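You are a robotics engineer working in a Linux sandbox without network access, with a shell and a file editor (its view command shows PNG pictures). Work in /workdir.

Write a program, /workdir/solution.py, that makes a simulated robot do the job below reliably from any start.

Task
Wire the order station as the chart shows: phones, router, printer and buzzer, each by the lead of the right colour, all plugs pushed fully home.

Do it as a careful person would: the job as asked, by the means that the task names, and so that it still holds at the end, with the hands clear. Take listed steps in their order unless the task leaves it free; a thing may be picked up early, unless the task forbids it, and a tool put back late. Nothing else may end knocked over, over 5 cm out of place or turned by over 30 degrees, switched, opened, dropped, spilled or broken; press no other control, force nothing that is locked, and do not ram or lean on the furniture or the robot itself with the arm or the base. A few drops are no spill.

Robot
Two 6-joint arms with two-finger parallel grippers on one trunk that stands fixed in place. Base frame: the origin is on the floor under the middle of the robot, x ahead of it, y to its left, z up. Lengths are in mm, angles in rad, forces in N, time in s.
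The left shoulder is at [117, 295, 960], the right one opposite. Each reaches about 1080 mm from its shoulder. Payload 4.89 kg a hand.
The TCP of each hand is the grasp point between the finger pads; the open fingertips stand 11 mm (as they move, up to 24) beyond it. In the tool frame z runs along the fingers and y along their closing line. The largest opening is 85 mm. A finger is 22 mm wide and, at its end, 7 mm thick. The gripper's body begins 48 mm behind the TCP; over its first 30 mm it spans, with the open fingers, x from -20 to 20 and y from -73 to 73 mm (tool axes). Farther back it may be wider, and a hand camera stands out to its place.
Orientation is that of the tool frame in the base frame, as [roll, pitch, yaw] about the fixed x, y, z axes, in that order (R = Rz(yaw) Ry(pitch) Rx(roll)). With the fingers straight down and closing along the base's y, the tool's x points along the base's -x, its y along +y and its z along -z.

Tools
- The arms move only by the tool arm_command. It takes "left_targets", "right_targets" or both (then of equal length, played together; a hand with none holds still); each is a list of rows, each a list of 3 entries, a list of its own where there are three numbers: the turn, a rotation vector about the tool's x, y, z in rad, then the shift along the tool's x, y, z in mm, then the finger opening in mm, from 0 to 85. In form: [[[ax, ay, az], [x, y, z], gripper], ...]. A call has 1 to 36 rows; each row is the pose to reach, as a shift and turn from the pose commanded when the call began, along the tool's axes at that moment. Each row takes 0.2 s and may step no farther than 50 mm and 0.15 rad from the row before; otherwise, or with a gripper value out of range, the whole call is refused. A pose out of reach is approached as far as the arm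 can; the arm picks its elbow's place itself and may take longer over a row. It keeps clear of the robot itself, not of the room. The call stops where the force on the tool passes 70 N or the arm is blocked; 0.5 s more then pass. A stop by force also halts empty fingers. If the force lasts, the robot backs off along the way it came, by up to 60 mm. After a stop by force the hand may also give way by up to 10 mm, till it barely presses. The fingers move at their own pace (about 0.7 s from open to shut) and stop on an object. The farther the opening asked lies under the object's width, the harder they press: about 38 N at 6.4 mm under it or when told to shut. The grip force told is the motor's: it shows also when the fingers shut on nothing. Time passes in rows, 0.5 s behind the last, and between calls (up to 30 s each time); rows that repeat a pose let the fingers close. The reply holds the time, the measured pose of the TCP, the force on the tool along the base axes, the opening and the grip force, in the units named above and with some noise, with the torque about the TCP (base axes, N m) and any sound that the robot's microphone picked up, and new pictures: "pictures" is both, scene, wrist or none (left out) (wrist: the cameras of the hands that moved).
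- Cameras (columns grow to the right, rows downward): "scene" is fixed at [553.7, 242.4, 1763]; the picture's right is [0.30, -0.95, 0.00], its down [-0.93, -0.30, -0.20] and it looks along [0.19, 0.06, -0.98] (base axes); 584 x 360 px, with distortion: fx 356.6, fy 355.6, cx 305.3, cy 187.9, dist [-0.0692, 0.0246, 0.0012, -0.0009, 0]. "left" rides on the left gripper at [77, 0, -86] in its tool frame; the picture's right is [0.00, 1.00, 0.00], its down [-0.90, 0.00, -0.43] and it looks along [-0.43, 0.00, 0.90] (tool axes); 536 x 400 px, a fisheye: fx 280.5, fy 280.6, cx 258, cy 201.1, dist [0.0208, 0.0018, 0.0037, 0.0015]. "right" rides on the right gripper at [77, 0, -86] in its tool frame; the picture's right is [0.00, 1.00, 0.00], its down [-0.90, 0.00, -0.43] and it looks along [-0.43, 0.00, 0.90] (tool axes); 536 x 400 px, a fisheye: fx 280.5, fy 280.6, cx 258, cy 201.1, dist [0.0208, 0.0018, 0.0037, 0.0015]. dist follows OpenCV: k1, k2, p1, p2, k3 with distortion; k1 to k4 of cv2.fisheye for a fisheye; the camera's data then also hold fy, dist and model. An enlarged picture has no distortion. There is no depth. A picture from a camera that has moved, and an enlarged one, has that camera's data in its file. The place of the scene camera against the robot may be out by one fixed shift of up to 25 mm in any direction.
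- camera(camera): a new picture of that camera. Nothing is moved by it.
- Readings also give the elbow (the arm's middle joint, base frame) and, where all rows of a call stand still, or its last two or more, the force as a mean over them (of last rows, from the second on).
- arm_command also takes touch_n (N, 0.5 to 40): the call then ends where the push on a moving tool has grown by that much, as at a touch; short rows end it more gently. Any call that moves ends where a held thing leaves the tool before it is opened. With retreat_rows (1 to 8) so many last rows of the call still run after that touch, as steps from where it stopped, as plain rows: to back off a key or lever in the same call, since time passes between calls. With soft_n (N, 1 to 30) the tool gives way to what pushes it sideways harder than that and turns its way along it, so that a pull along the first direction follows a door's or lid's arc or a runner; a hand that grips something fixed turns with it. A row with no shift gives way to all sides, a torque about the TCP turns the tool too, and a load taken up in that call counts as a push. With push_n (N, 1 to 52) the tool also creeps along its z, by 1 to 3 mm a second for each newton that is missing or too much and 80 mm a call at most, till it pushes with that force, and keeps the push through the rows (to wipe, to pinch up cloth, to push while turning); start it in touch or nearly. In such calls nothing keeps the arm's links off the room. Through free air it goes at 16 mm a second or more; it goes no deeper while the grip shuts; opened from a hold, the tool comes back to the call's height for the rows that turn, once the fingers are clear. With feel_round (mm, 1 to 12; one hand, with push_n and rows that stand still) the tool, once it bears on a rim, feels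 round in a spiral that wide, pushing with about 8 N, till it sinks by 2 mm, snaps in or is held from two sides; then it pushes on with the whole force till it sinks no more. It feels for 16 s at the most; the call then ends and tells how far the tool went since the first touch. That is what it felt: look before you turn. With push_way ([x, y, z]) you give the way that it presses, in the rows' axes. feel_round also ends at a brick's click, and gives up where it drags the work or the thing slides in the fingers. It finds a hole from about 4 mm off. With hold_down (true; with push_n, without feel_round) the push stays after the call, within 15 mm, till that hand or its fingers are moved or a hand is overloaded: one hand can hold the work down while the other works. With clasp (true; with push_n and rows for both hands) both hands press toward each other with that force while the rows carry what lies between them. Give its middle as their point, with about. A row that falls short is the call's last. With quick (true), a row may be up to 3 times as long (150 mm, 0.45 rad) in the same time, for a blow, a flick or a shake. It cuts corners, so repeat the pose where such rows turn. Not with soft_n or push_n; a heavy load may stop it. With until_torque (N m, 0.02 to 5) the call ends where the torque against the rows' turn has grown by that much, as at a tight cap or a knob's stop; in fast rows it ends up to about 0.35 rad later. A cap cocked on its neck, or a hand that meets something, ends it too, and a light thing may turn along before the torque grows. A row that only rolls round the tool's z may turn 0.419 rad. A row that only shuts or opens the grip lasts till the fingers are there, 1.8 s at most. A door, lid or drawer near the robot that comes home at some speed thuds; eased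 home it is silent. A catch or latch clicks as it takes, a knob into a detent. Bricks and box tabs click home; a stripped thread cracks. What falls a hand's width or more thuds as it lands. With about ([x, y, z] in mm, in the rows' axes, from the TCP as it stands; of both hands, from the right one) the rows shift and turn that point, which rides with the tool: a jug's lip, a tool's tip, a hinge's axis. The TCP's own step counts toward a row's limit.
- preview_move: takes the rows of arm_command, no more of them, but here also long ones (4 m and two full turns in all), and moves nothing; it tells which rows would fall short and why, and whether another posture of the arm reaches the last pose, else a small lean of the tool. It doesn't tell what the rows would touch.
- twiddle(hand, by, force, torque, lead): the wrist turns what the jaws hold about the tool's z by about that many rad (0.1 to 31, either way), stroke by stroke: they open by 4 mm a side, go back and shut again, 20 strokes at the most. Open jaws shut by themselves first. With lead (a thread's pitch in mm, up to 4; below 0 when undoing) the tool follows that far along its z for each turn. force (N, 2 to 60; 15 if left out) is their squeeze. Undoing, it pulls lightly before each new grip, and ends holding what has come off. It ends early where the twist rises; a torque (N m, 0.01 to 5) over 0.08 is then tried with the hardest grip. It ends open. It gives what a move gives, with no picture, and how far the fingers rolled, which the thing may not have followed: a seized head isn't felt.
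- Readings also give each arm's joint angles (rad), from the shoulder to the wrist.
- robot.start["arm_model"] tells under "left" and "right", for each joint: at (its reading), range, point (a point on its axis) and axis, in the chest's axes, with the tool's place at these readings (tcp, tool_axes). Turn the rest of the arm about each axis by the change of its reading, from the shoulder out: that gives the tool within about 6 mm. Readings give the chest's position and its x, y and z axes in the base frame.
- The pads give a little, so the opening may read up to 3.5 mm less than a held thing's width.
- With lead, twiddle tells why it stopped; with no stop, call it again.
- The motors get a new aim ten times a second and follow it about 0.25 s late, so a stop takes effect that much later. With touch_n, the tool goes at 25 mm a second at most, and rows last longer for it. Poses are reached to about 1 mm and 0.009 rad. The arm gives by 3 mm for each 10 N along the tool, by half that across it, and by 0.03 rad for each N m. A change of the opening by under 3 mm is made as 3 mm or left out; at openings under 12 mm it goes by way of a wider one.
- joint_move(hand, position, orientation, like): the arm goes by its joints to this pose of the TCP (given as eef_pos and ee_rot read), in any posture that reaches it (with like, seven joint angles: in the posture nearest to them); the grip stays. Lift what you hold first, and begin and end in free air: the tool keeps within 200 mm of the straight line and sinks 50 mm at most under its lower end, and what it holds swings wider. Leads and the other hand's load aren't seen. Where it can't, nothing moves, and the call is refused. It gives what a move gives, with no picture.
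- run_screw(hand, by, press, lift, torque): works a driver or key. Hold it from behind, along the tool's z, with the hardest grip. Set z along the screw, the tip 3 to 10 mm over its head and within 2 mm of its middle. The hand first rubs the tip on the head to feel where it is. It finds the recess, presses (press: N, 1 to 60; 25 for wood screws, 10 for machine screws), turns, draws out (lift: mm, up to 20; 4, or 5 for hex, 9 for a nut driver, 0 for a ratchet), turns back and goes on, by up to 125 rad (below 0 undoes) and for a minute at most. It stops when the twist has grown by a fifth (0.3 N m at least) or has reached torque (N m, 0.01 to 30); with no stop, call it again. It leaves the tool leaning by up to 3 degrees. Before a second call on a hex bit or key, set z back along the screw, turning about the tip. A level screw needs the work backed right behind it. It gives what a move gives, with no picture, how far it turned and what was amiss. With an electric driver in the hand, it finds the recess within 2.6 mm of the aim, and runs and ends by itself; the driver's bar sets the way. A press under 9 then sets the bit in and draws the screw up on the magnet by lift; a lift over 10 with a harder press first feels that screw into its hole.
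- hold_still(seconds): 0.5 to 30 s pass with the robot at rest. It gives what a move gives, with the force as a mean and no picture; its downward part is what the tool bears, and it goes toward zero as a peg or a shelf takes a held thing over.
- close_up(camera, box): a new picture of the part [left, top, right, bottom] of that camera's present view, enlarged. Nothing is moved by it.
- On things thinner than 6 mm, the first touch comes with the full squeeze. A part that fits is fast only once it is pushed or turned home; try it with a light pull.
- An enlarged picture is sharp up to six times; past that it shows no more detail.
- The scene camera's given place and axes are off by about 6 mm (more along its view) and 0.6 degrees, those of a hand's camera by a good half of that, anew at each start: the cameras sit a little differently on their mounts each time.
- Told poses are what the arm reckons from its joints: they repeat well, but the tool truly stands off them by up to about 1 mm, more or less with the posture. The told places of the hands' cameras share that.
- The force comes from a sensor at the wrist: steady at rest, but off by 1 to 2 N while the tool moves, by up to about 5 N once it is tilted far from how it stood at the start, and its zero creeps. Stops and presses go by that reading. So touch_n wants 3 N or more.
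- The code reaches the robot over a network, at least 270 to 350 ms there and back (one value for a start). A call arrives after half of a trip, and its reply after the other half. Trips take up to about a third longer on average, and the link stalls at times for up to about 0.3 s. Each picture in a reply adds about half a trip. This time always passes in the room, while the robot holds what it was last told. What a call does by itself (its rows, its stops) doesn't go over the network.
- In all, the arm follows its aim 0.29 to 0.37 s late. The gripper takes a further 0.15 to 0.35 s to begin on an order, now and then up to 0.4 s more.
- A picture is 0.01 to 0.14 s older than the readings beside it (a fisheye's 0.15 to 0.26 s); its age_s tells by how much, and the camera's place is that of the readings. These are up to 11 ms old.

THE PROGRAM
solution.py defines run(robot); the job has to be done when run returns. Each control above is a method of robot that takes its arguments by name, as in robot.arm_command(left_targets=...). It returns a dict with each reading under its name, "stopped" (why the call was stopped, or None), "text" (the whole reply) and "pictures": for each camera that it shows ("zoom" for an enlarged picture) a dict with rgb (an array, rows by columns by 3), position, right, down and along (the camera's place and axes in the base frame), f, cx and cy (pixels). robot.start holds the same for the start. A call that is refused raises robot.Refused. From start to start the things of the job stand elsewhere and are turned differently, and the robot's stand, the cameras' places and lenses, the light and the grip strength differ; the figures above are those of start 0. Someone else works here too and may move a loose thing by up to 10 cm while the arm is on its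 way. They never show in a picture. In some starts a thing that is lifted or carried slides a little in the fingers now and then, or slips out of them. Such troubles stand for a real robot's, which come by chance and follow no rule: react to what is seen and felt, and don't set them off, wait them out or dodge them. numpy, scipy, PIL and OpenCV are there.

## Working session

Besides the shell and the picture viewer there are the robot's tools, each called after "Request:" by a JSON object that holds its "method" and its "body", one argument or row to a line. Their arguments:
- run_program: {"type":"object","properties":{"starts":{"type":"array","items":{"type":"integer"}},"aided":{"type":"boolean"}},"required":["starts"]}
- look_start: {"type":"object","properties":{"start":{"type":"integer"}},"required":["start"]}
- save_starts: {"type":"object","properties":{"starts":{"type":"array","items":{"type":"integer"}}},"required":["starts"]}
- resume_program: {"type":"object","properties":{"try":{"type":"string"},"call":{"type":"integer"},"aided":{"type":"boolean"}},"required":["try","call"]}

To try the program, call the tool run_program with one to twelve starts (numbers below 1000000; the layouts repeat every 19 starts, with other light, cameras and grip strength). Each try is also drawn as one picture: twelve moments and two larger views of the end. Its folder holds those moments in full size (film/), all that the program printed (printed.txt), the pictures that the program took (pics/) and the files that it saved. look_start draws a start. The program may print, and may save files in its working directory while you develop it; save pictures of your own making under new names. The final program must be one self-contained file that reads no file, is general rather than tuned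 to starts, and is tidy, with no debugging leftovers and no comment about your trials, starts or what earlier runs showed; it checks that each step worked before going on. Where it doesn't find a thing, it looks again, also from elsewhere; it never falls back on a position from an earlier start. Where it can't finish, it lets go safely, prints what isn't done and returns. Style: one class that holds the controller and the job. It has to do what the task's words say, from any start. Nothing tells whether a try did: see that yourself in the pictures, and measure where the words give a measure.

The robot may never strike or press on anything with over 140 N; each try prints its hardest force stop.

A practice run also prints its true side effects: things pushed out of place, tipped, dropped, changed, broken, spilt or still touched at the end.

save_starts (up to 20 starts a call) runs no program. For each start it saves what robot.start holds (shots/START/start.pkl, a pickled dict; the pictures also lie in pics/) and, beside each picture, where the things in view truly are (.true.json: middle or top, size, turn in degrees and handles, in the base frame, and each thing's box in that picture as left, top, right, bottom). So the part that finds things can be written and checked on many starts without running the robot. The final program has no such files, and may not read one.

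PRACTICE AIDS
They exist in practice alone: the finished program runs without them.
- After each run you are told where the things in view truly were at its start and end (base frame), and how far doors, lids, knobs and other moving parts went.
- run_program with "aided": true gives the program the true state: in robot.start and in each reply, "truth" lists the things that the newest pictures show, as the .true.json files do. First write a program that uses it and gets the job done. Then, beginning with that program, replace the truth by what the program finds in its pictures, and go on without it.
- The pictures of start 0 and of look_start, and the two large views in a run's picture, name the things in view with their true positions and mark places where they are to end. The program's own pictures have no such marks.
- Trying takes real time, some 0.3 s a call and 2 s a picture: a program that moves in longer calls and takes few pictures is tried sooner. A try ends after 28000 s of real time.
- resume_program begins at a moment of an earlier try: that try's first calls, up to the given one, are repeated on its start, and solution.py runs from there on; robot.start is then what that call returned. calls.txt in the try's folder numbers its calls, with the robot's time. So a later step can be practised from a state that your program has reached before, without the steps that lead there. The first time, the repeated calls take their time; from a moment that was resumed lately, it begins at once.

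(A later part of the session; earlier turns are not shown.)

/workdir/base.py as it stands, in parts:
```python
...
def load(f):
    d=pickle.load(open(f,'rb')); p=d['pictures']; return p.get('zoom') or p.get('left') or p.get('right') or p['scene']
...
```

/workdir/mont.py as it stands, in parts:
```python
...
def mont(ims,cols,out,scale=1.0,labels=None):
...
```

```bash
cd /workdir; ls; ls runs; cat src/a_head.py
```

```text
__pycache__
base.py
dev.py
mont.py
pics
runs
shots
solution.py
src
start0
t.py
v
002_start0
003_start0
004_start0
005_start0
007_start0
007_start16
007_start20
007_start36
"""Wires the order station: six leads, twelve plugs, each pushed home and checked.

Lengths are in mm and angles in rad.  The job is planned in the station's frame: its origin lies
on the counter at the foot of the devices' fronts, x runs into the sockets, y along the row to
the left and z up.  A hand's pose is [x, y, z, yaw, lean, tilt], taken at the fingertips: yaw is
the way a held plug points, lean a roll about that way, and tilt lays the hand back from it.
"""
import itertools

import cv2
import numpy as np
from scipy.optimize import least_squares
from scipy.spatial.transform import Rotation

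# The chart: each lead's colour, then the sockets of its right and its left end.
CHART = {
    "green": ("charger 2", "green phone"),
    "yellow": ("charger 3", "yellow phone"),
    "pink": ("charger 1", "pink phone"),
    "black": ("router 12 V", "charger 12 V"),
    "blue": ("printer LAN", "router LAN"),
    "white": ("buzzer BELL", "printer BELL"),
}
# Each socket's kind and its place along the row.
SOCKETS = {
    "green phone": ("usb-c", 330.0), "yellow phone": ("usb-c", 239.0), "pink phone": ("usb-c", 148.0),
    "charger 1": ("usb-a", 60.0), "charger 2": ("usb-a", 20.0), "charger 3": ("usb-a", -20.0),
    "charger 12 V": ("barrel", -60.0), "router 12 V": ("barrel", -123.0), "router LAN": ("lan", -167.0),
    "printer LAN": ("lan", -239.0), "printer BELL": ("jack", -293.0), "buzzer BELL": ("jack", -371.0),
}
SOCKET_HEIGHT = 38.0
# Each kind: width and height of the housing; length, width and height of the pin; size of the hole.
KINDS = {
    "usb-a": dict(w=17.0, h=10.0, pin=(9.0, 12.0, 4.5), hole=(13.6, 5.9), round=False),
    "usb-c": dict(w=13.0, h=9.0, pin=(6.5, 8.3, 2.5), hole=(9.8, 3.8), round=False),
    "barrel": dict(w=12.0, h=12.0, pin=(9.5, 5.5, 5.5), hole=(6.8, 6.8), round=True),
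    "lan": dict(w=15.0, h=12.0, pin=(13.0, 11.7, 8.0), hole=(13.1, 9.1), round=False),
    "jack": dict(w=11.0, h=11.0, pin=(14.0, 3.5, 3.5), hole=(4.6, 4.6), round=True),
}
HOUSING, BOOT, EDGE = 28.0, 10.0, 2.2   # a housing's length, its boot's length, the radius of its edges
FINGERTIP = 23.6                        # beyond the TCP, with the fingers nearly shut
COUNTER = 740.0                         # a counter's usual height; the search begins there

TABLE, GREEN, YELLOW, PINK, BLUE, LIGHT, DARK, OTHER = range(8)
PAINT = dict(green=GREEN, yellow=YELLOW, pink=PINK, blue=BLUE, white=LIGHT, black=DARK)
# Level patches by which the station is known: paint, x from and to, y from and to, z.
PATCHES = [(paint, 124, 148, y - 34, y + 34, 44) for paint, y in ((GREEN, 330), (YELLOW, 239), (PINK, 148))]
PATCHES += [(LIGHT, 8, 118, y - 31, y + 31, 44) for y in (330, 239, 148)]
PATCHES += [(LIGHT, 2, 88, -80, 80, 66), (DARK, 2, 98, -193, -97, 66), (DARK, 2, 148, -322, -210, 105),
            (LIGHT, 1, 9, -399, -343, 66), (TABLE, -70, -6, -420, 380, 0), (TABLE, 0, 150, 420, 460, 0)]


def rot(axis, angle):
    return Rotation.from_euler(axis, angle).as_matrix()


def heading(yaw):
    return np.array([np.cos(yaw), np.sin(yaw), 0.0])


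def wrap(angle):
    return (angle + np.pi) % (2 * np.pi) - np.pi


def view_of(picture):
    """A picture with its camera's place and axes as arrays."""
    view = dict(picture)
    view["position"] = np.array(picture["position"], float)
    view["axes"] = np.array([picture[k] for k in ("right", "down", "along")], float)
    return view


def project(view, points):
    """The pixels at which points show; those behind the camera land far outside the picture."""
    x, y, z = np.moveaxis((np.asarray(points, float) - view["position"]) @ view["axes"].T, -1, 0)
    if view.get("model") == "fisheye":
        r = np.hypot(x, y) + 1e-9
        t = np.arctan2(r, z)
        scale = t * np.polyval([*view["dist"][::-1], 1.0], t * t) / r
        x, y = x * scale, y * scale
    else:
        x, y = (np.clip(v / np.maximum(z, 1e-3), -20, 20) for v in (x, y))
        if view.get("dist") is not None:
            k1, k2, p1, p2, k3 = view["dist"]
            r2 = np.minimum(x * x + y * y, 2.0)
            scale = np.polyval([k3, k2, k1, 1.0], r2)
            x, y = (x * scale + 2 * p1 * x * y + p2 * (r2 + 2 * x * x),
                    y * scale + 2 * p2 * x * y + p1 * (r2 + 2 * y * y))
    return np.stack([view["cx"] + view["f"] * x, view["cy"] + view.get("fy", view["f"]) * y], -1)


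def rays(view, pixels):
    """Unit directions through pixels of a picture without distortion."""
    flat = (np.asarray(pixels, float) - [view["cx"], view["cy"]]) / view["f"]
    way = np.concatenate([flat, np.ones_like(flat[..., :1])], -1) @ view["axes"]
    return way / np.linalg.norm(way, axis=-1, keepdims=True)


def sample(image, pixels, outside=0, smooth=True):
    """An image's values at a two-dimensional array of pixels."""
    pixels = pixels.astype(np.float32)
    return cv2.remap(image, pixels[..., 0], pixels[..., 1], cv2.INTER_LINEAR if smooth else cv2.INTER_NEAREST,
                     borderValue=outside)


def grid(*spans):
    """All combinations of the given values, one axis of the result for each of them."""
    return np.stack(np.meshgrid(*spans, indexing="ij"), -1).astype(float)


def paints(rgb):
    """Sorts each pixel into the counter's orange, a lead's colour, light, dark or none of these."""
    soft = cv2.GaussianBlur(rgb.astype(np.float32), (0, 0), 0.7)
    hue, sat, value = cv2.split(cv2.cvtColor(soft, cv2.COLOR_RGB2HSV))
    orange = ((hue < 28) | (hue > 357)) & (sat > 0.36)
    level = np.median(value[orange & (value > 50)]) if (orange & (value > 50)).mean() > 0.02 else 150.0
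    out = np.full(hue.shape, OTHER, np.uint8)
    out[orange] = TABLE
    out[(sat < 0.27) & (value > 0.62 * level)] = LIGHT
    out[value < level * np.interp(sat, [0.35, 0.7], [0.55, 0.3])] = DARK
    for paint, low, high, least in ((YELLOW, 31, 66, 0.5), (GREEN, 75, 175, 0.33), (BLUE, 200, 262, 0.38),
                                    (PINK, 305, 353, 0.3)):
        out[(hue > low) & (hue < high) & (sat > least) & (value > (0.4 if paint == PINK else 0.2) * level)] = paint
    return out


def locate_station(views):
    """The station's rough place [x, y, z, yaw] in the base frame, and how well it fits (0 to 1)."""
    labelled = [(view, paints(view["rgb"])) for view in views]

    def seen(paint, points):
        return sum(sample((label == paint).astype(np.float32), project(view, points)) for view, label in labelled)

    spots = [grid(np.linspace(x0 + 3, x1 - 3, 3), np.linspace(y0 + 3, y1 - 3, 5), z).reshape(-1, 3)
             for _, x0, x1, y0, y1, z in PATCHES]
    weights = [2.0 if patch[0] in (GREEN, YELLOW, PINK) else 1.0 for patch in PATCHES]
    cell, rim = 10.0, 52
    xs, ys = np.arange(-300, 1800, cell), np.arange(-1500, 1500, cell)
    maps = [np.sqrt(seen(patch[0], grid(xs, ys, COUNTER + patch[5])[:, :, 0])) for patch in PATCHES]
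    best = (-1.0, None)
    for yaw in np.arange(-1.4, 1.41, 0.035):
        score = 0.0
        for chart, points, weight in zip(maps, spots, weights):
            for i, j, _ in np.rint(points @ rot("z", yaw).T / cell).astype(int):
                score = score + weight * chart[rim + i:len(xs) - rim + i, rim + j:len(ys) - rim + j]
        i, j = np.unravel_index(score.argmax(), score.shape)
        best = max(best, (score[i, j], [xs[rim + i], ys[rim + j], COUNTER, yaw]))
    place = np.array(best[1])
    for step in (6.0, 4.0, 2.0):
        tries = place + grid(*[(-2, -1, 0, 1, 2)] * 4).reshape(-1, 4) * [step, step, step, step / 400]
        turns = rot("z", tries[:, 3])
        score = sum(weight * seen(patch[0], tries[:, None, :3] + points @ turns.transpose(0, 2, 1)).mean(1)
                    for patch, points, weight in zip(PATCHES, spots, weights))
        place = tries[score > score.max() - 0.1].mean(0)
    return place, score.max() / sum(weights) / len(views)
```

```bash
cd /workdir; cat src/b_holes.py; cat src/e_class.py; cat dev.py
```

```text
def socket_place(name):
    return np.array([0.0, SOCKETS[name][1], SOCKET_HEIGHT])


def hole_pattern(kind, res):
    """A filter that answers to a hole's light rim round its dark inside."""
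    w, h = KINDS[kind]["hole"]
    size = [2 * int((side / 2 + 0.9) * res) + 1 for side in (w, h)]
    a, b = ((np.arange(4 * n) - (4 * n - 1) / 2) / (4 * res) for n in size)
    if KINDS[kind]["round"]:
        depth = np.hypot(a[None], b[:, None]) - w / 2
    else:
        depth = np.maximum(abs(a[None]) - w / 2, abs(b[:, None]) - h / 2)
    rim, inside = (cv2.resize((abs(depth - mid) < 0.33).astype(np.float32), size, interpolation=cv2.INTER_AREA)
                   for mid in (0.33, -0.33))
    return rim / rim.sum() - inside / inside.sum()


def find_holes(view, names, search, play, res=6):
    """Where the named sockets show on the fronts: all shifted by up to search, each by play more."""
    reach = int((search + play + 9) * res)
    steps = np.arange(-reach, reach + 1) / res
    grey = np.log(view["rgb"][..., 1:].sum(2, dtype=np.float32) + 12)
    scores = []
    for name in names:
        pixels = project(view, socket_place(name) + grid(0, steps, steps)[0].transpose(1, 0, 2))
        score = cv2.filter2D(sample(grey, pixels, np.nan), -1, hole_pattern(SOCKETS[name][0], res)) \
            if False else cv2.filter2D(sample(grey, pixels, float(grey.mean())), -1, hole_pattern(SOCKETS[name][0], res))
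        scores.append(cv2.GaussianBlur(score, (0, 0), 0.7))
    slack = 2 * int(play * res) + 1
    joint = sum(cv2.dilate(score, np.ones((slack, slack), np.uint8)) for score in scores)
    joint[np.maximum(abs(steps)[None], abs(steps)[:, None]) > search] = -np.inf
    row, column = np.argwhere(joint > joint.max() - 0.01).mean(0)
    near = np.maximum(abs(np.arange(len(steps)) - column)[None], abs(np.arange(len(steps)) - row)[:, None]) <= slack / 2 + 2
    found = {}
    for name, score in zip(names, scores):
        j, i = np.unravel_index(np.where(near, score, -np.inf).argmax(), score.shape)
        if score[j, i] > 0.25:
            shift = [np.clip((a - c) / (2 * (a + c) - 4 * b - 1e-9), -1, 1) / res
                     for a, b, c in (score[j, i - 1:i + 2], score[j - 1:j + 2, i])]
            found[name] = socket_place(name) + [0, steps[i] + shift[0], steps[j] + shift[1]]
            DEBUG.append((name, round(float(score[j, i]), 2)))
    return found


DEBUG = []


def tool_axes(pose):
    """The tool's axes for a pose [x, y, z, yaw, lean, tilt]."""
    return rot("ZXY", [pose[3], pose[4], -pose[5]]) @ np.diag([-1.0, 1.0, -1.0])


class Wiring:
    """Moves the hands, looks with their cameras and wires the station."""

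    def __init__(self, robot):
        self.robot = robot
        self.reply = robot.start
        self.hands = ("left", "right")
        self.aim = {hand: self.reading(hand) for hand in self.hands}
        self.opening = {hand: 85.0 for hand in self.hands}
        self.station = {}
        self.mount_error = {hand: np.zeros(6) for hand in self.hands}
        self.lens, self.arm = {}, {}
        for hand in self.hands:
            place, axes = self.reading(hand)
            view = view_of(robot.start["pictures"][hand])
            self.lens[hand] = dict(view, position=(view["position"] - place) @ axes, axes=view["axes"] @ axes)
            self.arm[hand] = self.arm_measures(robot.start, hand)

    # ---- Frames and reach

    @staticmethod
    def arm_measures(start, hand):
        """The arm's base point, its sideways offset and the lengths of its links."""
        model = start["arm_model"][hand]
        point, across = np.array(model["point"]), np.array(model["axis"][1])
        flat = point - np.outer(point @ across, across)
        tool = np.array(model["axis"][6])
        wrist = point[6] + tool * ((point[5] - point[6]) @ tool)
        return dict(base=start["chest position"] + point[0] @ np.array(start["chest axes"]),
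                    offset=(wrist - point[0]) @ across, tool=np.linalg.norm(wrist - model["tcp"]),
                    wrist=np.linalg.norm(wrist - point[5]),
                    span=np.linalg.norm(flat[3] - flat[1]) + np.linalg.norm(flat[4] - flat[3]))

    def reading(self, hand):
        """The measured place and axes of the TCP in the base frame."""
        return np.array(self.reply[hand + "_eef_pos"], float), rot("xyz", self.reply[hand + "_ee_rot"])

    def to_base(self, hand, pose):
        station = self.station[hand]
        turn, axes = rot("z", station[3]), tool_axes(pose)
        return station[:3] + turn @ (pose[:3] - FINGERTIP * axes[:, 2]), turn @ axes

    def to_pose(self, hand, place, axes):
        station = self.station[hand]
        turn = rot("z", -station[3])
        yaw, lean, pitch = Rotation.from_matrix(turn @ axes @ np.diag([-1.0, 1.0, -1.0])).as_euler("ZXY")
        return np.array([*(turn @ (place + FINGERTIP * axes[:, 2] - station[:3])), yaw, lean, -pitch])

    def pose(self, hand):
        return self.to_pose(hand, *self.reading(hand))

    def force(self, hand):
        return rot("z", -self.station[hand][3]) @ self.reply[hand + "_force"]

    def posture(self, hand, pose):
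        """How much reach the arm has to spare at a pose, and the way the arm then points."""
        arm = self.arm[hand]
        place, axes = self.to_base(hand, pose)
        wrist = place - arm["tool"] * axes[:, 2] - arm["base"]
        way = np.arctan2(wrist[1], wrist[0]) - np.arcsin(np.clip(arm["offset"] / np.hypot(*wrist[:2]), -1, 1))
        link = np.cross(axes[:, 2], heading(way + np.pi / 2))
        wrist = wrist - arm["wrist"] * link / np.linalg.norm(link)
        distance = np.hypot(wrist @ heading(way), wrist[2])
        return min(arm["span"] - distance, distance - 150), way - self.station[hand][3]

    def spare_reach(self, hand, pose):
        spare, way = self.posture(hand, pose)
        return spare if abs(wrap(pose[3] - way)) < 2.85 else -100.0

    # ---- Moving

    def send(self, hand, targets, **options):
        """Plays TCP targets of the base frame as the rows of one call; tells why it stopped, if it did."""
        place, axes = self.aim[hand]
        rows = [[Rotation.from_matrix(axes.T @ turn).as_rotvec().tolist(), ((to - place) @ axes).tolist(),
                 float(self.opening[hand])] for to, turn in targets]
        self.reply = self.robot.arm_command(**{hand + "_targets": rows}, **options)
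        reached = self.reading(hand)
        free = np.linalg.norm(self.reply[hand + "_force"]) < 3
        astray = free and np.linalg.norm(reached[0] - targets[-1][0]) > 2
        self.aim[hand] = reached if self.reply["stopped"] or astray or "push_n" in options else targets[-1]
        return self.reply["stopped"]

    def steps(self, hand, poses, stride):
        """Poses in small steps from the hand's aim through the given ones, within the wrist's range."""
        path = [self.to_pose(hand, *self.aim[hand])] + [np.array(pose, float) for pose in poses]
        for pose in path:
            way = self.posture(hand, pose)[1]
            pose[3] = way + wrap(pose[3] - way)
        out = []
        for a, b in zip(path, path[1:]):
            turn = np.linalg.norm((b - a)[3:])
            count = max(1, int(np.ceil(max((np.linalg.norm((b - a)[:3]) + FINGERTIP * turn) / stride, turn / 0.13))))
            out += [a + (b - a) * k / count for k in range(1, count + 1)]
        return out

    def move(self, hand, *poses, stride=45.0, opening=None, rest=0, **options):
        """Moves through poses, then rests for some rows; tells why it stopped, if it did."""
        if opening is not None:
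            self.opening[hand] = opening
        path = self.steps(hand, poses, stride) if poses else [self.to_pose(hand, *self.aim[hand])]
        path += [path[-1]] * rest
        for part in np.array_split(path, -(-len(path) // (22 if np.ptp(np.array(path)[:, 3]) > 2.6 else 36))):
            stopped = self.send(hand, [self.to_base(hand, pose) for pose in part], **options)
            if stopped:
                return stopped
        return None

    def park(self, hand):
        """Takes a hand up and back in front of its own shoulder."""
        base = self.arm[hand]["base"]
        home = self.to_pose(hand, base + [420, np.sign(base[1]) * 40, 130], tool_axes(np.zeros(6)))
        here = self.pose(hand)
        if np.linalg.norm(here[:3] - home[:3]) > 20:
            self.move(hand, [min(here[0], -60), here[1], max(here[2], 220), *here[3:]], home)

    # ---- Looking

    def corrected(self, view, mount_error, station):
        """A view of the base frame with its camera's mount corrected, in the station's frame."""
        turn = rot("z", station[3])
        position = view["position"] + mount_error[:3] @ view["axes"]
        axes = Rotation.from_rotvec(mount_error[3:]).as_matrix().T @ view["axes"]
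        return dict(view, position=(position - station[:3]) @ turn, axes=axes @ turn, raw=view)

    def camera_at(self, hand, place, axes):
        lens = self.lens[hand]
        view = dict(lens, position=place + axes @ lens["position"], axes=lens["axes"] @ axes.T)
        return self.corrected(view, self.mount_error[hand], self.station[hand])

    def look(self, hand, middle, radius):
        """An enlarged picture of what lies within radius of a point."""
        camera = self.camera_at(hand, *self.reading(hand))
        rows, columns = camera["rgb"].shape[:2]
        half = camera["f"] * np.arctan(radius / np.linalg.norm(middle - camera["position"]))
        centre = np.clip(project(camera, middle), half / 2, [columns - half / 2, rows - half / 2])
        box = np.clip([*(centre - half), *(centre + half)], 0, [columns, rows] * 2)
        picture = self.robot.close_up(camera=hand, box=[int(round(v)) for v in box])["pictures"]["zoom"]
        return self.corrected(view_of(picture), self.mount_error[hand], self.station[hand])

    def viewpoint(self, hand, target, distance, yaw, slope, tilt):
        """The pose from which the camera looks along yaw and down by slope at a target that far away."""
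        pose = np.array([0, 0, 0, yaw, 0, tilt], float)
        camera = target + distance * (np.array([0, 0, np.sin(slope)]) - np.cos(slope) * heading(yaw))
        pose[:3] = camera - tool_axes(pose) @ (self.lens[hand]["position"] - [0, 0, FINGERTIP])
        return pose

    def survey(self, hand, sights):
        """Fits the station's place and the camera's mount to the sockets seen from several sides."""
        seen, rough = [], self.station[hand].copy()

        def misses(x):
            out = [(x[:4] - rough) / [15, 15, 15, 0.02], x[4:] / [3, 3, 3, 0.005, 0.005, 0.005]]
            for raw, name, pixel in seen:
                view = self.corrected(raw, x[4:], x[:4])
                scale = np.linalg.norm(socket_place(name) - view["position"]) / view["f"]
                out.append((project(view, socket_place(name)) - pixel) * scale / 0.3)
            return np.concatenate(out)

        for names, distance, yaw, slope, tilt, search in sights:
            middle = np.mean([socket_place(name) for name in names], 0)
            pose = self.viewpoint(hand, middle, distance, yaw, slope, tilt)
            if self.spare_reach(hand, pose) < 10:
                print("  out of reach", names)
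                continue
            self.move(hand, pose, opening=85, rest=2)
            view = self.look(hand, middle, abs(socket_place(names[0]) - middle)[1] + search + 14)
            found = find_holes(view, names, search, 1 + search / 8)
            seen += [(view["raw"], name, project(view, place)) for name, place in found.items()]
            x = least_squares(misses, np.r_[self.station[hand], self.mount_error[hand]], loss="soft_l1",
                              x_scale=[1, 1, 1, .002, 1, 1, 1, .005, .005, .005]).x
            self.station[hand], self.mount_error[hand] = x[:4], x[4:]
            print(" ", DEBUG, x[:3].round(1), np.degrees(x[3]).round(2), x[4:7].round(1), np.degrees(x[7:]).round(2)); DEBUG.clear()
        r = misses(x)[10:].reshape(-1, 2) * 0.3
        print([(n, *e.round(2).tolist()) for (_, n, _), e in zip(seen, r)])


import os, pickle, time
class Dev(Wiring):
    n = 0
    def look(self, hand, middle, radius, tag=''):
        v = super().look(hand, middle, radius)
        Dev.n += 1
        with open(f'v{Dev.n:03d}{tag}.pkl', 'wb') as f: pickle.dump(dict(v, pose=self.pose(hand), hand=hand, opening=self.reply[hand+'_opening'], station=self.station[hand]), f)
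        return v
    def true_plugs(self, hand):
        out = []
        st = self.station[hand]
        for t in self.robot.camera(camera=hand)['truth']:
            if 'plug' in t['name']:
                out.append((t['name'][:-5], t['size'][0], (np.array(t['centre']) - st[:3]) @ rot('z', st[3]), np.radians(t['yaw'] + 90) - st[3]))
        return out

def run(robot):
    w = Dev(robot); t0 = time.time()
    place, fit = locate_station([view_of(v) for v in robot.start['pictures'].values()])
    for h in w.hands: w.station[h] = place.copy()
    print(place, fit, w.arm)
    h = 'left'
    w.park('right')
    ch = ['charger 1', 'charger 2', 'charger 3', 'charger 12 V']
    w.survey(h, [(ch, 260, 0, 0.7, 0.25, 30), (ch, 220, 0.7, 0.65, 0.25, 25), (ch[:2], 170, -0.7, 0.55, 0.2, 6), (ch[:2], 150, 0, 0.35, 0.5, 4), (ch[:2], 170, 0, 0.8, -0.1, 4),
        (['green phone', 'yellow phone'], 190, 0, 0.55, 0.3, 6), (['yellow phone', 'pink phone'], 190, 0, 0.55, 0.3, 6),
        (['charger 12 V','router 12 V', 'router LAN'], 200, 0, 0.55, 0.3, 5), (['router LAN','printer LAN', 'printer BELL'], 200, 0, 0.55, 0.3, 5), (['printer BELL', 'buzzer BELL'], 190, 0, 0.55, 0.3, 5)])
    print('real', time.time() - t0)
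    w.move(h, w.viewpoint(h, np.array([-110, 0, 0]), 300, 0, 1.4, -0.1), rest=1); w.look(h, np.array([-110, 0, 0]), 160)
    w.move(h, w.viewpoint(h, np.array([-110, 260, 0]), 300, 0, 1.4, -0.1), rest=1); w.look(h, np.array([-110, 260, 0]), 160)
    w.move(h, w.viewpoint(h, np.array([-110, -260, 0]), 300, 0, 1.3, 0.1), rest=1); w.look(h, np.array([-110, -260, 0]), 160)
    colour, sock = {0: ('yellow', 'yellow phone'), 20: ('black', 'charger 12 V'), 36: ('blue', 'router LAN'), 16: ('white', 'printer BELL')}.get(int(os.getcwd().split('start')[-1]))
    K = KINDS[SOCKETS[sock][0]]; tl = K['pin'][0]
    if colour != 'white': w.move(h, [-120, 100, 200, 0, 0, 0])
    else: w.move(h, [-170, -300, 100, 0, 0, 0])
    c = [p for p in w.true_plugs(h) if p[0] == colour and abs(p[1] - K['w']) < .6]; print(c)
    _, _, P, a = min(c, key=lambda p: p[2][0])
    front = P + heading(a) * ((38 + tl) / 2 - tl); g = front - heading(a) * 17; tilt = 0.2
    g = np.array([g[0], g[1], 2.2, a, 0, tilt]); up = np.array([0, 0, 1., 0, 0, 0])
    w.move(h, g + up * 80, opening=K['w'] + 10); w.move(h, g + up * 25, rest=2); w.look(h, front, 30)
    w.move(h, g, stride=12, rest=1); w.move(h, opening=0, rest=1); v = w.look(h, front, 22); g1 = w.pose(h); print('grasp', g1, w.reply[h + '_opening'], w.force(h))
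    w.move(h, g + up * 60, stride=20, rest=1); w.look(h, front + [0, 0, 60], 22)
    S = socket_place(sock); home = np.array([-17, S[1], S[2] + g1[2] - K['h'] / 2, 0, 0, tilt]); X = np.array([1., 0, 0, 0, 0, 0])
    w.move(h, home - X * 60 + up * 25, stride=25); w.move(h, home - X * (tl + 20), rest=1); w.look(h, S - [20, 0, 0], 25)
    for dy, dz in [(0, 0), (1.5, 0), (-1.5, 0), (0, 1.5), (0, -1.5), (3, 0), (0, -3), (-2, 2)]:
        pre = home - X * (tl + 2) + [0, dy, dz, 0, 0, 0]
        w.move(h, pre, stride=10, rest=1); w.look(h, S, 20); p0 = w.pose(h); t1 = w.reply['time_s']
        way = tool_axes(pre).T @ [1, 0, 0]
        w.move(h, rest=2, push_n=28, feel_round=4, push_way=way.tolist())
        print('try', dy, dz, 'from', (p0 - home)[:3].round(1), 'to', (w.pose(h) - home).round(3), 'F', w.force(h).round(1), 'dt', round(w.reply['time_s'] - t1, 1), w.reply['stopped'],
              [l for l in w.reply['text'].split('\n') if not l.startswith(('left_', 'right_', 'chest', 'time'))], w.reply[h + '_opening'])
        if (dy, dz) == (0, 0): w.look(h, S, 20)
        here = w.pose(h); F = []
        for d in (2, 4, 6, 8):
            w.move(h, here - X * d, rest=1); F.append((w.force(h)[0].round(1), (w.pose(h) - home)[0].round(1)))
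            if (dy, dz) != (0, 0): break
        print('   pull', F)
        w.move(h, here - X * (tl + 6), stride=4)
    print('real', time.time() - t0)
```

View /workdir/start0/pics/000_scene.png

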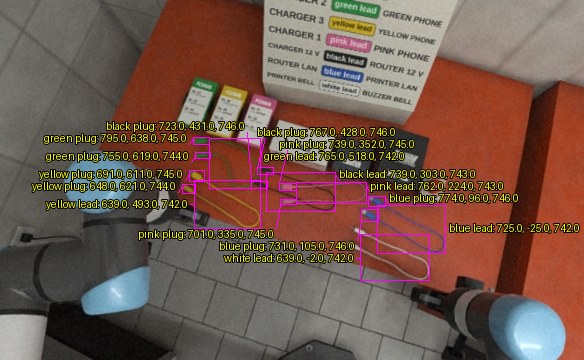

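```bash
cd /workdir; cat mont.py; ls runs/007_start0 runs/007_start16 | head -80; cat > t.py <<'E'
import pickle,glob,sys
from mont import mont
ims=[];lab=[]
for s in (0,20,36,16):
    for n in (11,12,13):
        v=pickle.load(open(f'runs/007_start{s}/v{n:03d}.pkl','rb')); ims.append(v['rgb']); lab.append(f'{s}:{n}')
mont(ims,3,'v/a.png',0.9,lab)
E
python3 t.py
```

```text
import sys,cv2,numpy as np
def mont(ims,cols,out,scale=1.0,labels=None):
    ims=[cv2.imread(i) if isinstance(i,str) else i for i in ims]
    ims=[cv2.resize(i,None,fx=scale,fy=scale,interpolation=cv2.INTER_CUBIC if scale>1 else cv2.INTER_AREA) if scale!=1 else i for i in ims]
    h=max(i.shape[0] for i in ims);w=max(i.shape[1] for i in ims)
    rows=(len(ims)+cols-1)//cols
    o=np.zeros((rows*h,cols*w,3),np.uint8)
    for k,i in enumerate(ims):
        if i.ndim==2: i=cv2.cvtColor(i,cv2.COLOR_GRAY2BGR)
        r,c=divmod(k,cols); o[r*h:r*h+i.shape[0],c*w:c*w+i.shape[1]]=i
        if labels: cv2.putText(o,str(labels[k]),(c*w+3,r*h+14),0,0.5,(0,255,255),1)
    cv2.imwrite(out,o)
if __name__=='__main__':
    mont(sys.argv[4:],int(sys.argv[2]),sys.argv[1],float(sys.argv[3]),[s.split('/')[-1][:-4] for s in sys.argv[4:]])
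runs/007_start0:
calls.txt
film
film.png
pics
printed.txt
solution.py
v001.pkl
v002.pkl
v003.pkl
v004.pkl
v005.pkl
v006.pkl
v007.pkl
v008.pkl
v009.pkl
v010.pkl
v011.pkl
v012.pkl
v013.pkl
v014.pkl
v015.pkl
v016.pkl
v017.pkl
v018.pkl
v019.pkl
v020.pkl
v021.pkl
v022.pkl
v023.pkl
v024.pkl
v025.pkl
v026.pkl

runs/007_start16:
calls.txt
film
film.png
pics
printed.txt
solution.py
v001.pkl
v002.pkl
v003.pkl
v004.pkl
v005.pkl
v006.pkl
v007.pkl
v008.pkl
v009.pkl
v010.pkl
v011.pkl
v012.pkl
v013.pkl
```

View /workdir/v/a.png

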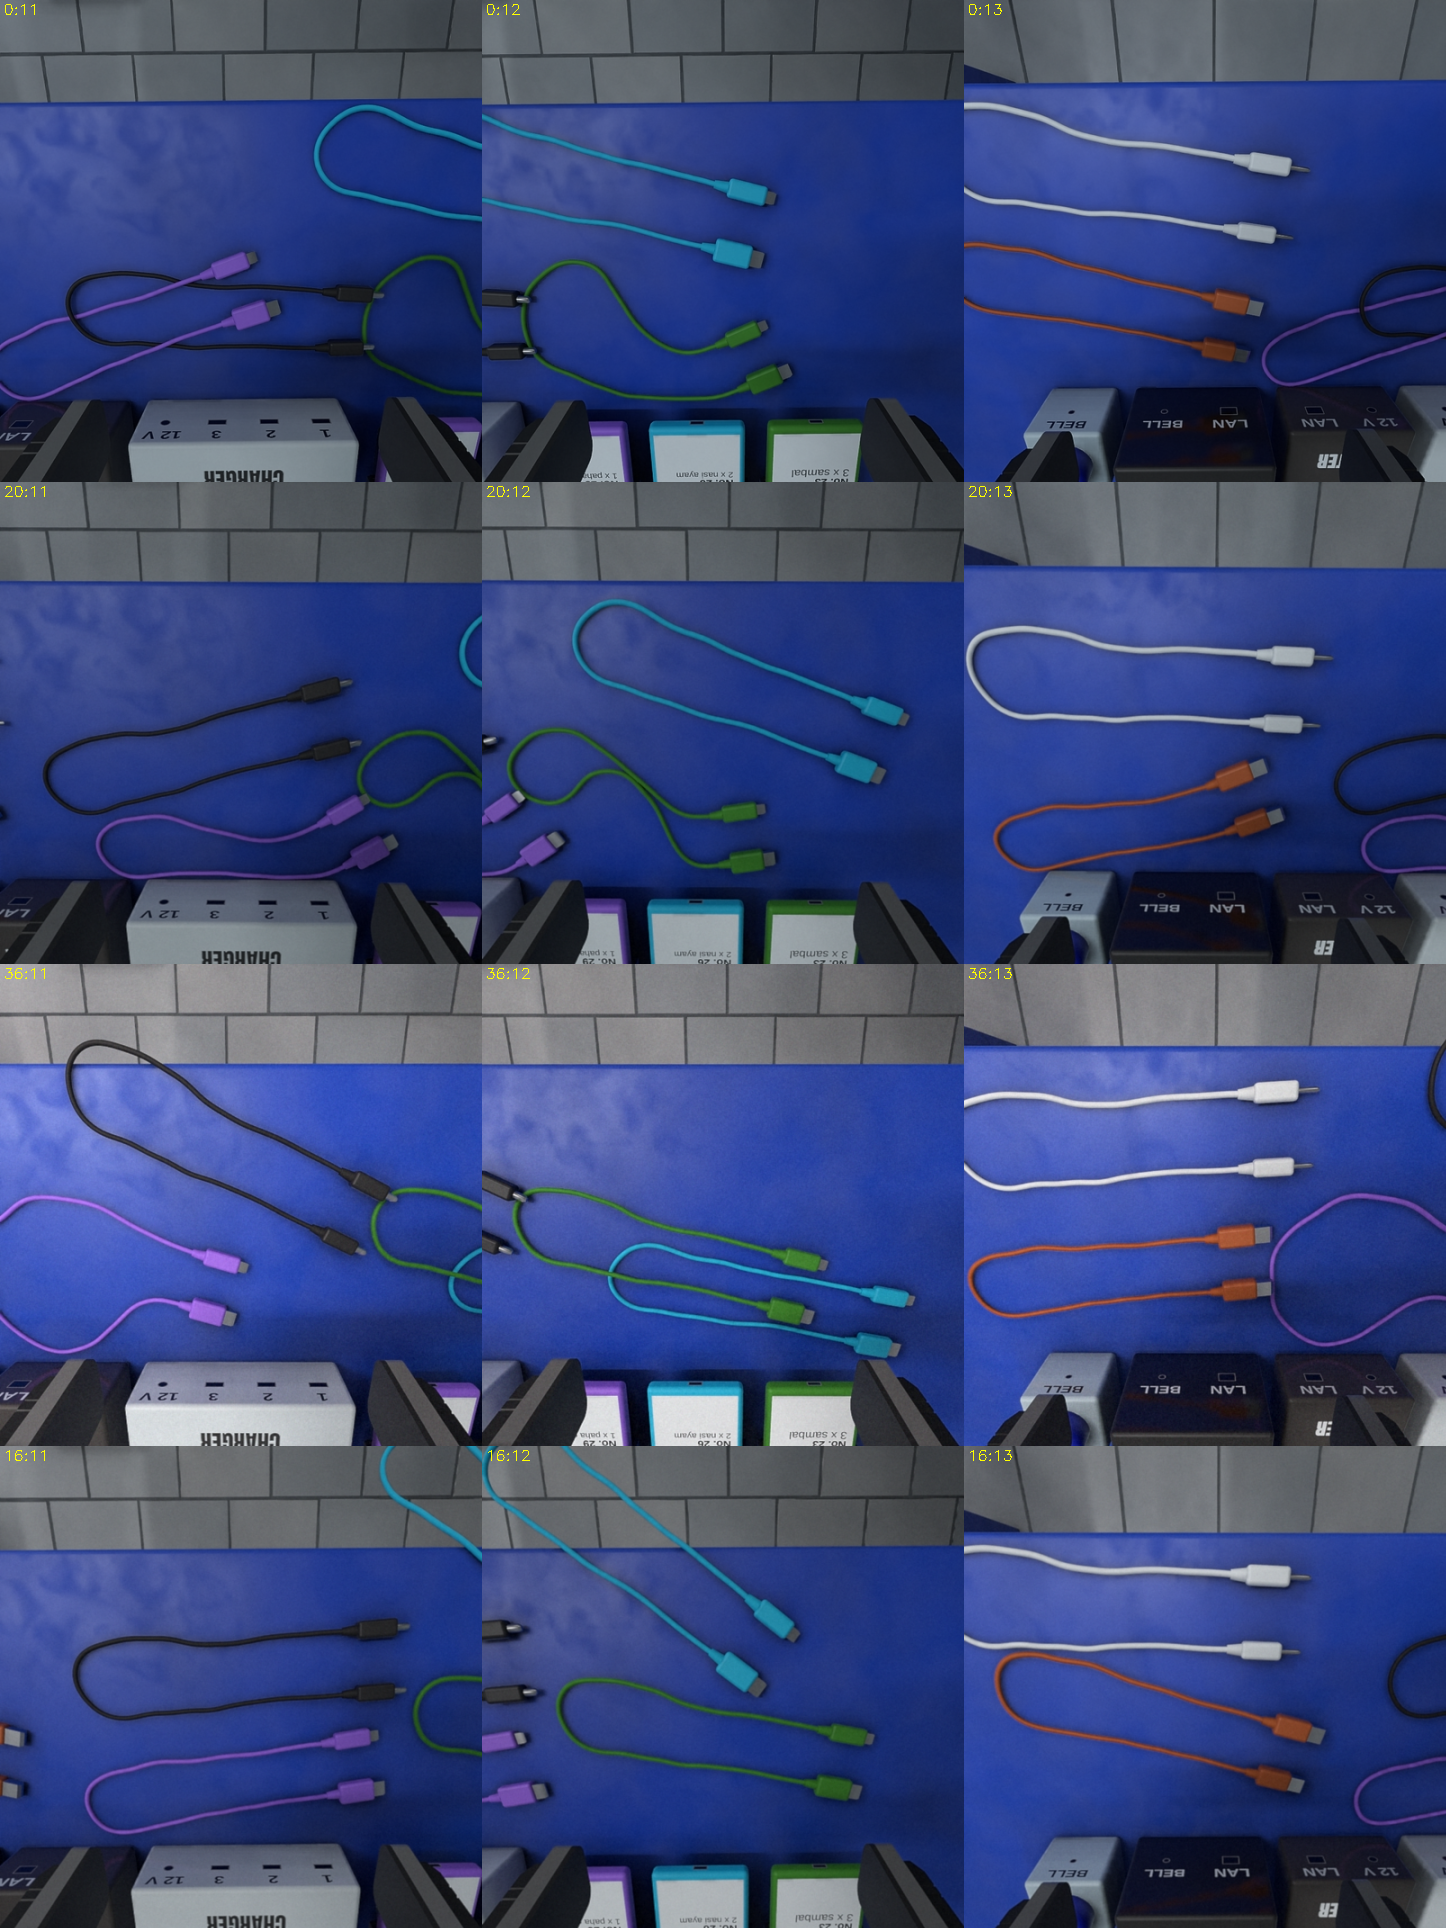

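```bash
cd /workdir; cat > t.py <<'E'
import pickle,glob,sys
from mont import mont
ims=[];lab=[]
for s in (0,20,36):
    for n in (14,15,16,17,18,19):
        v=pickle.load(open(f'runs/007_start{s}/v{n:03d}.pkl','rb')); ims.append(v['rgb'][...,::-1].copy()); lab.append(f'{s}:{n}')
mont(ims,6,'v/a.png',0.6,lab)
E
python3 t.py
```

```text
(no output)
```

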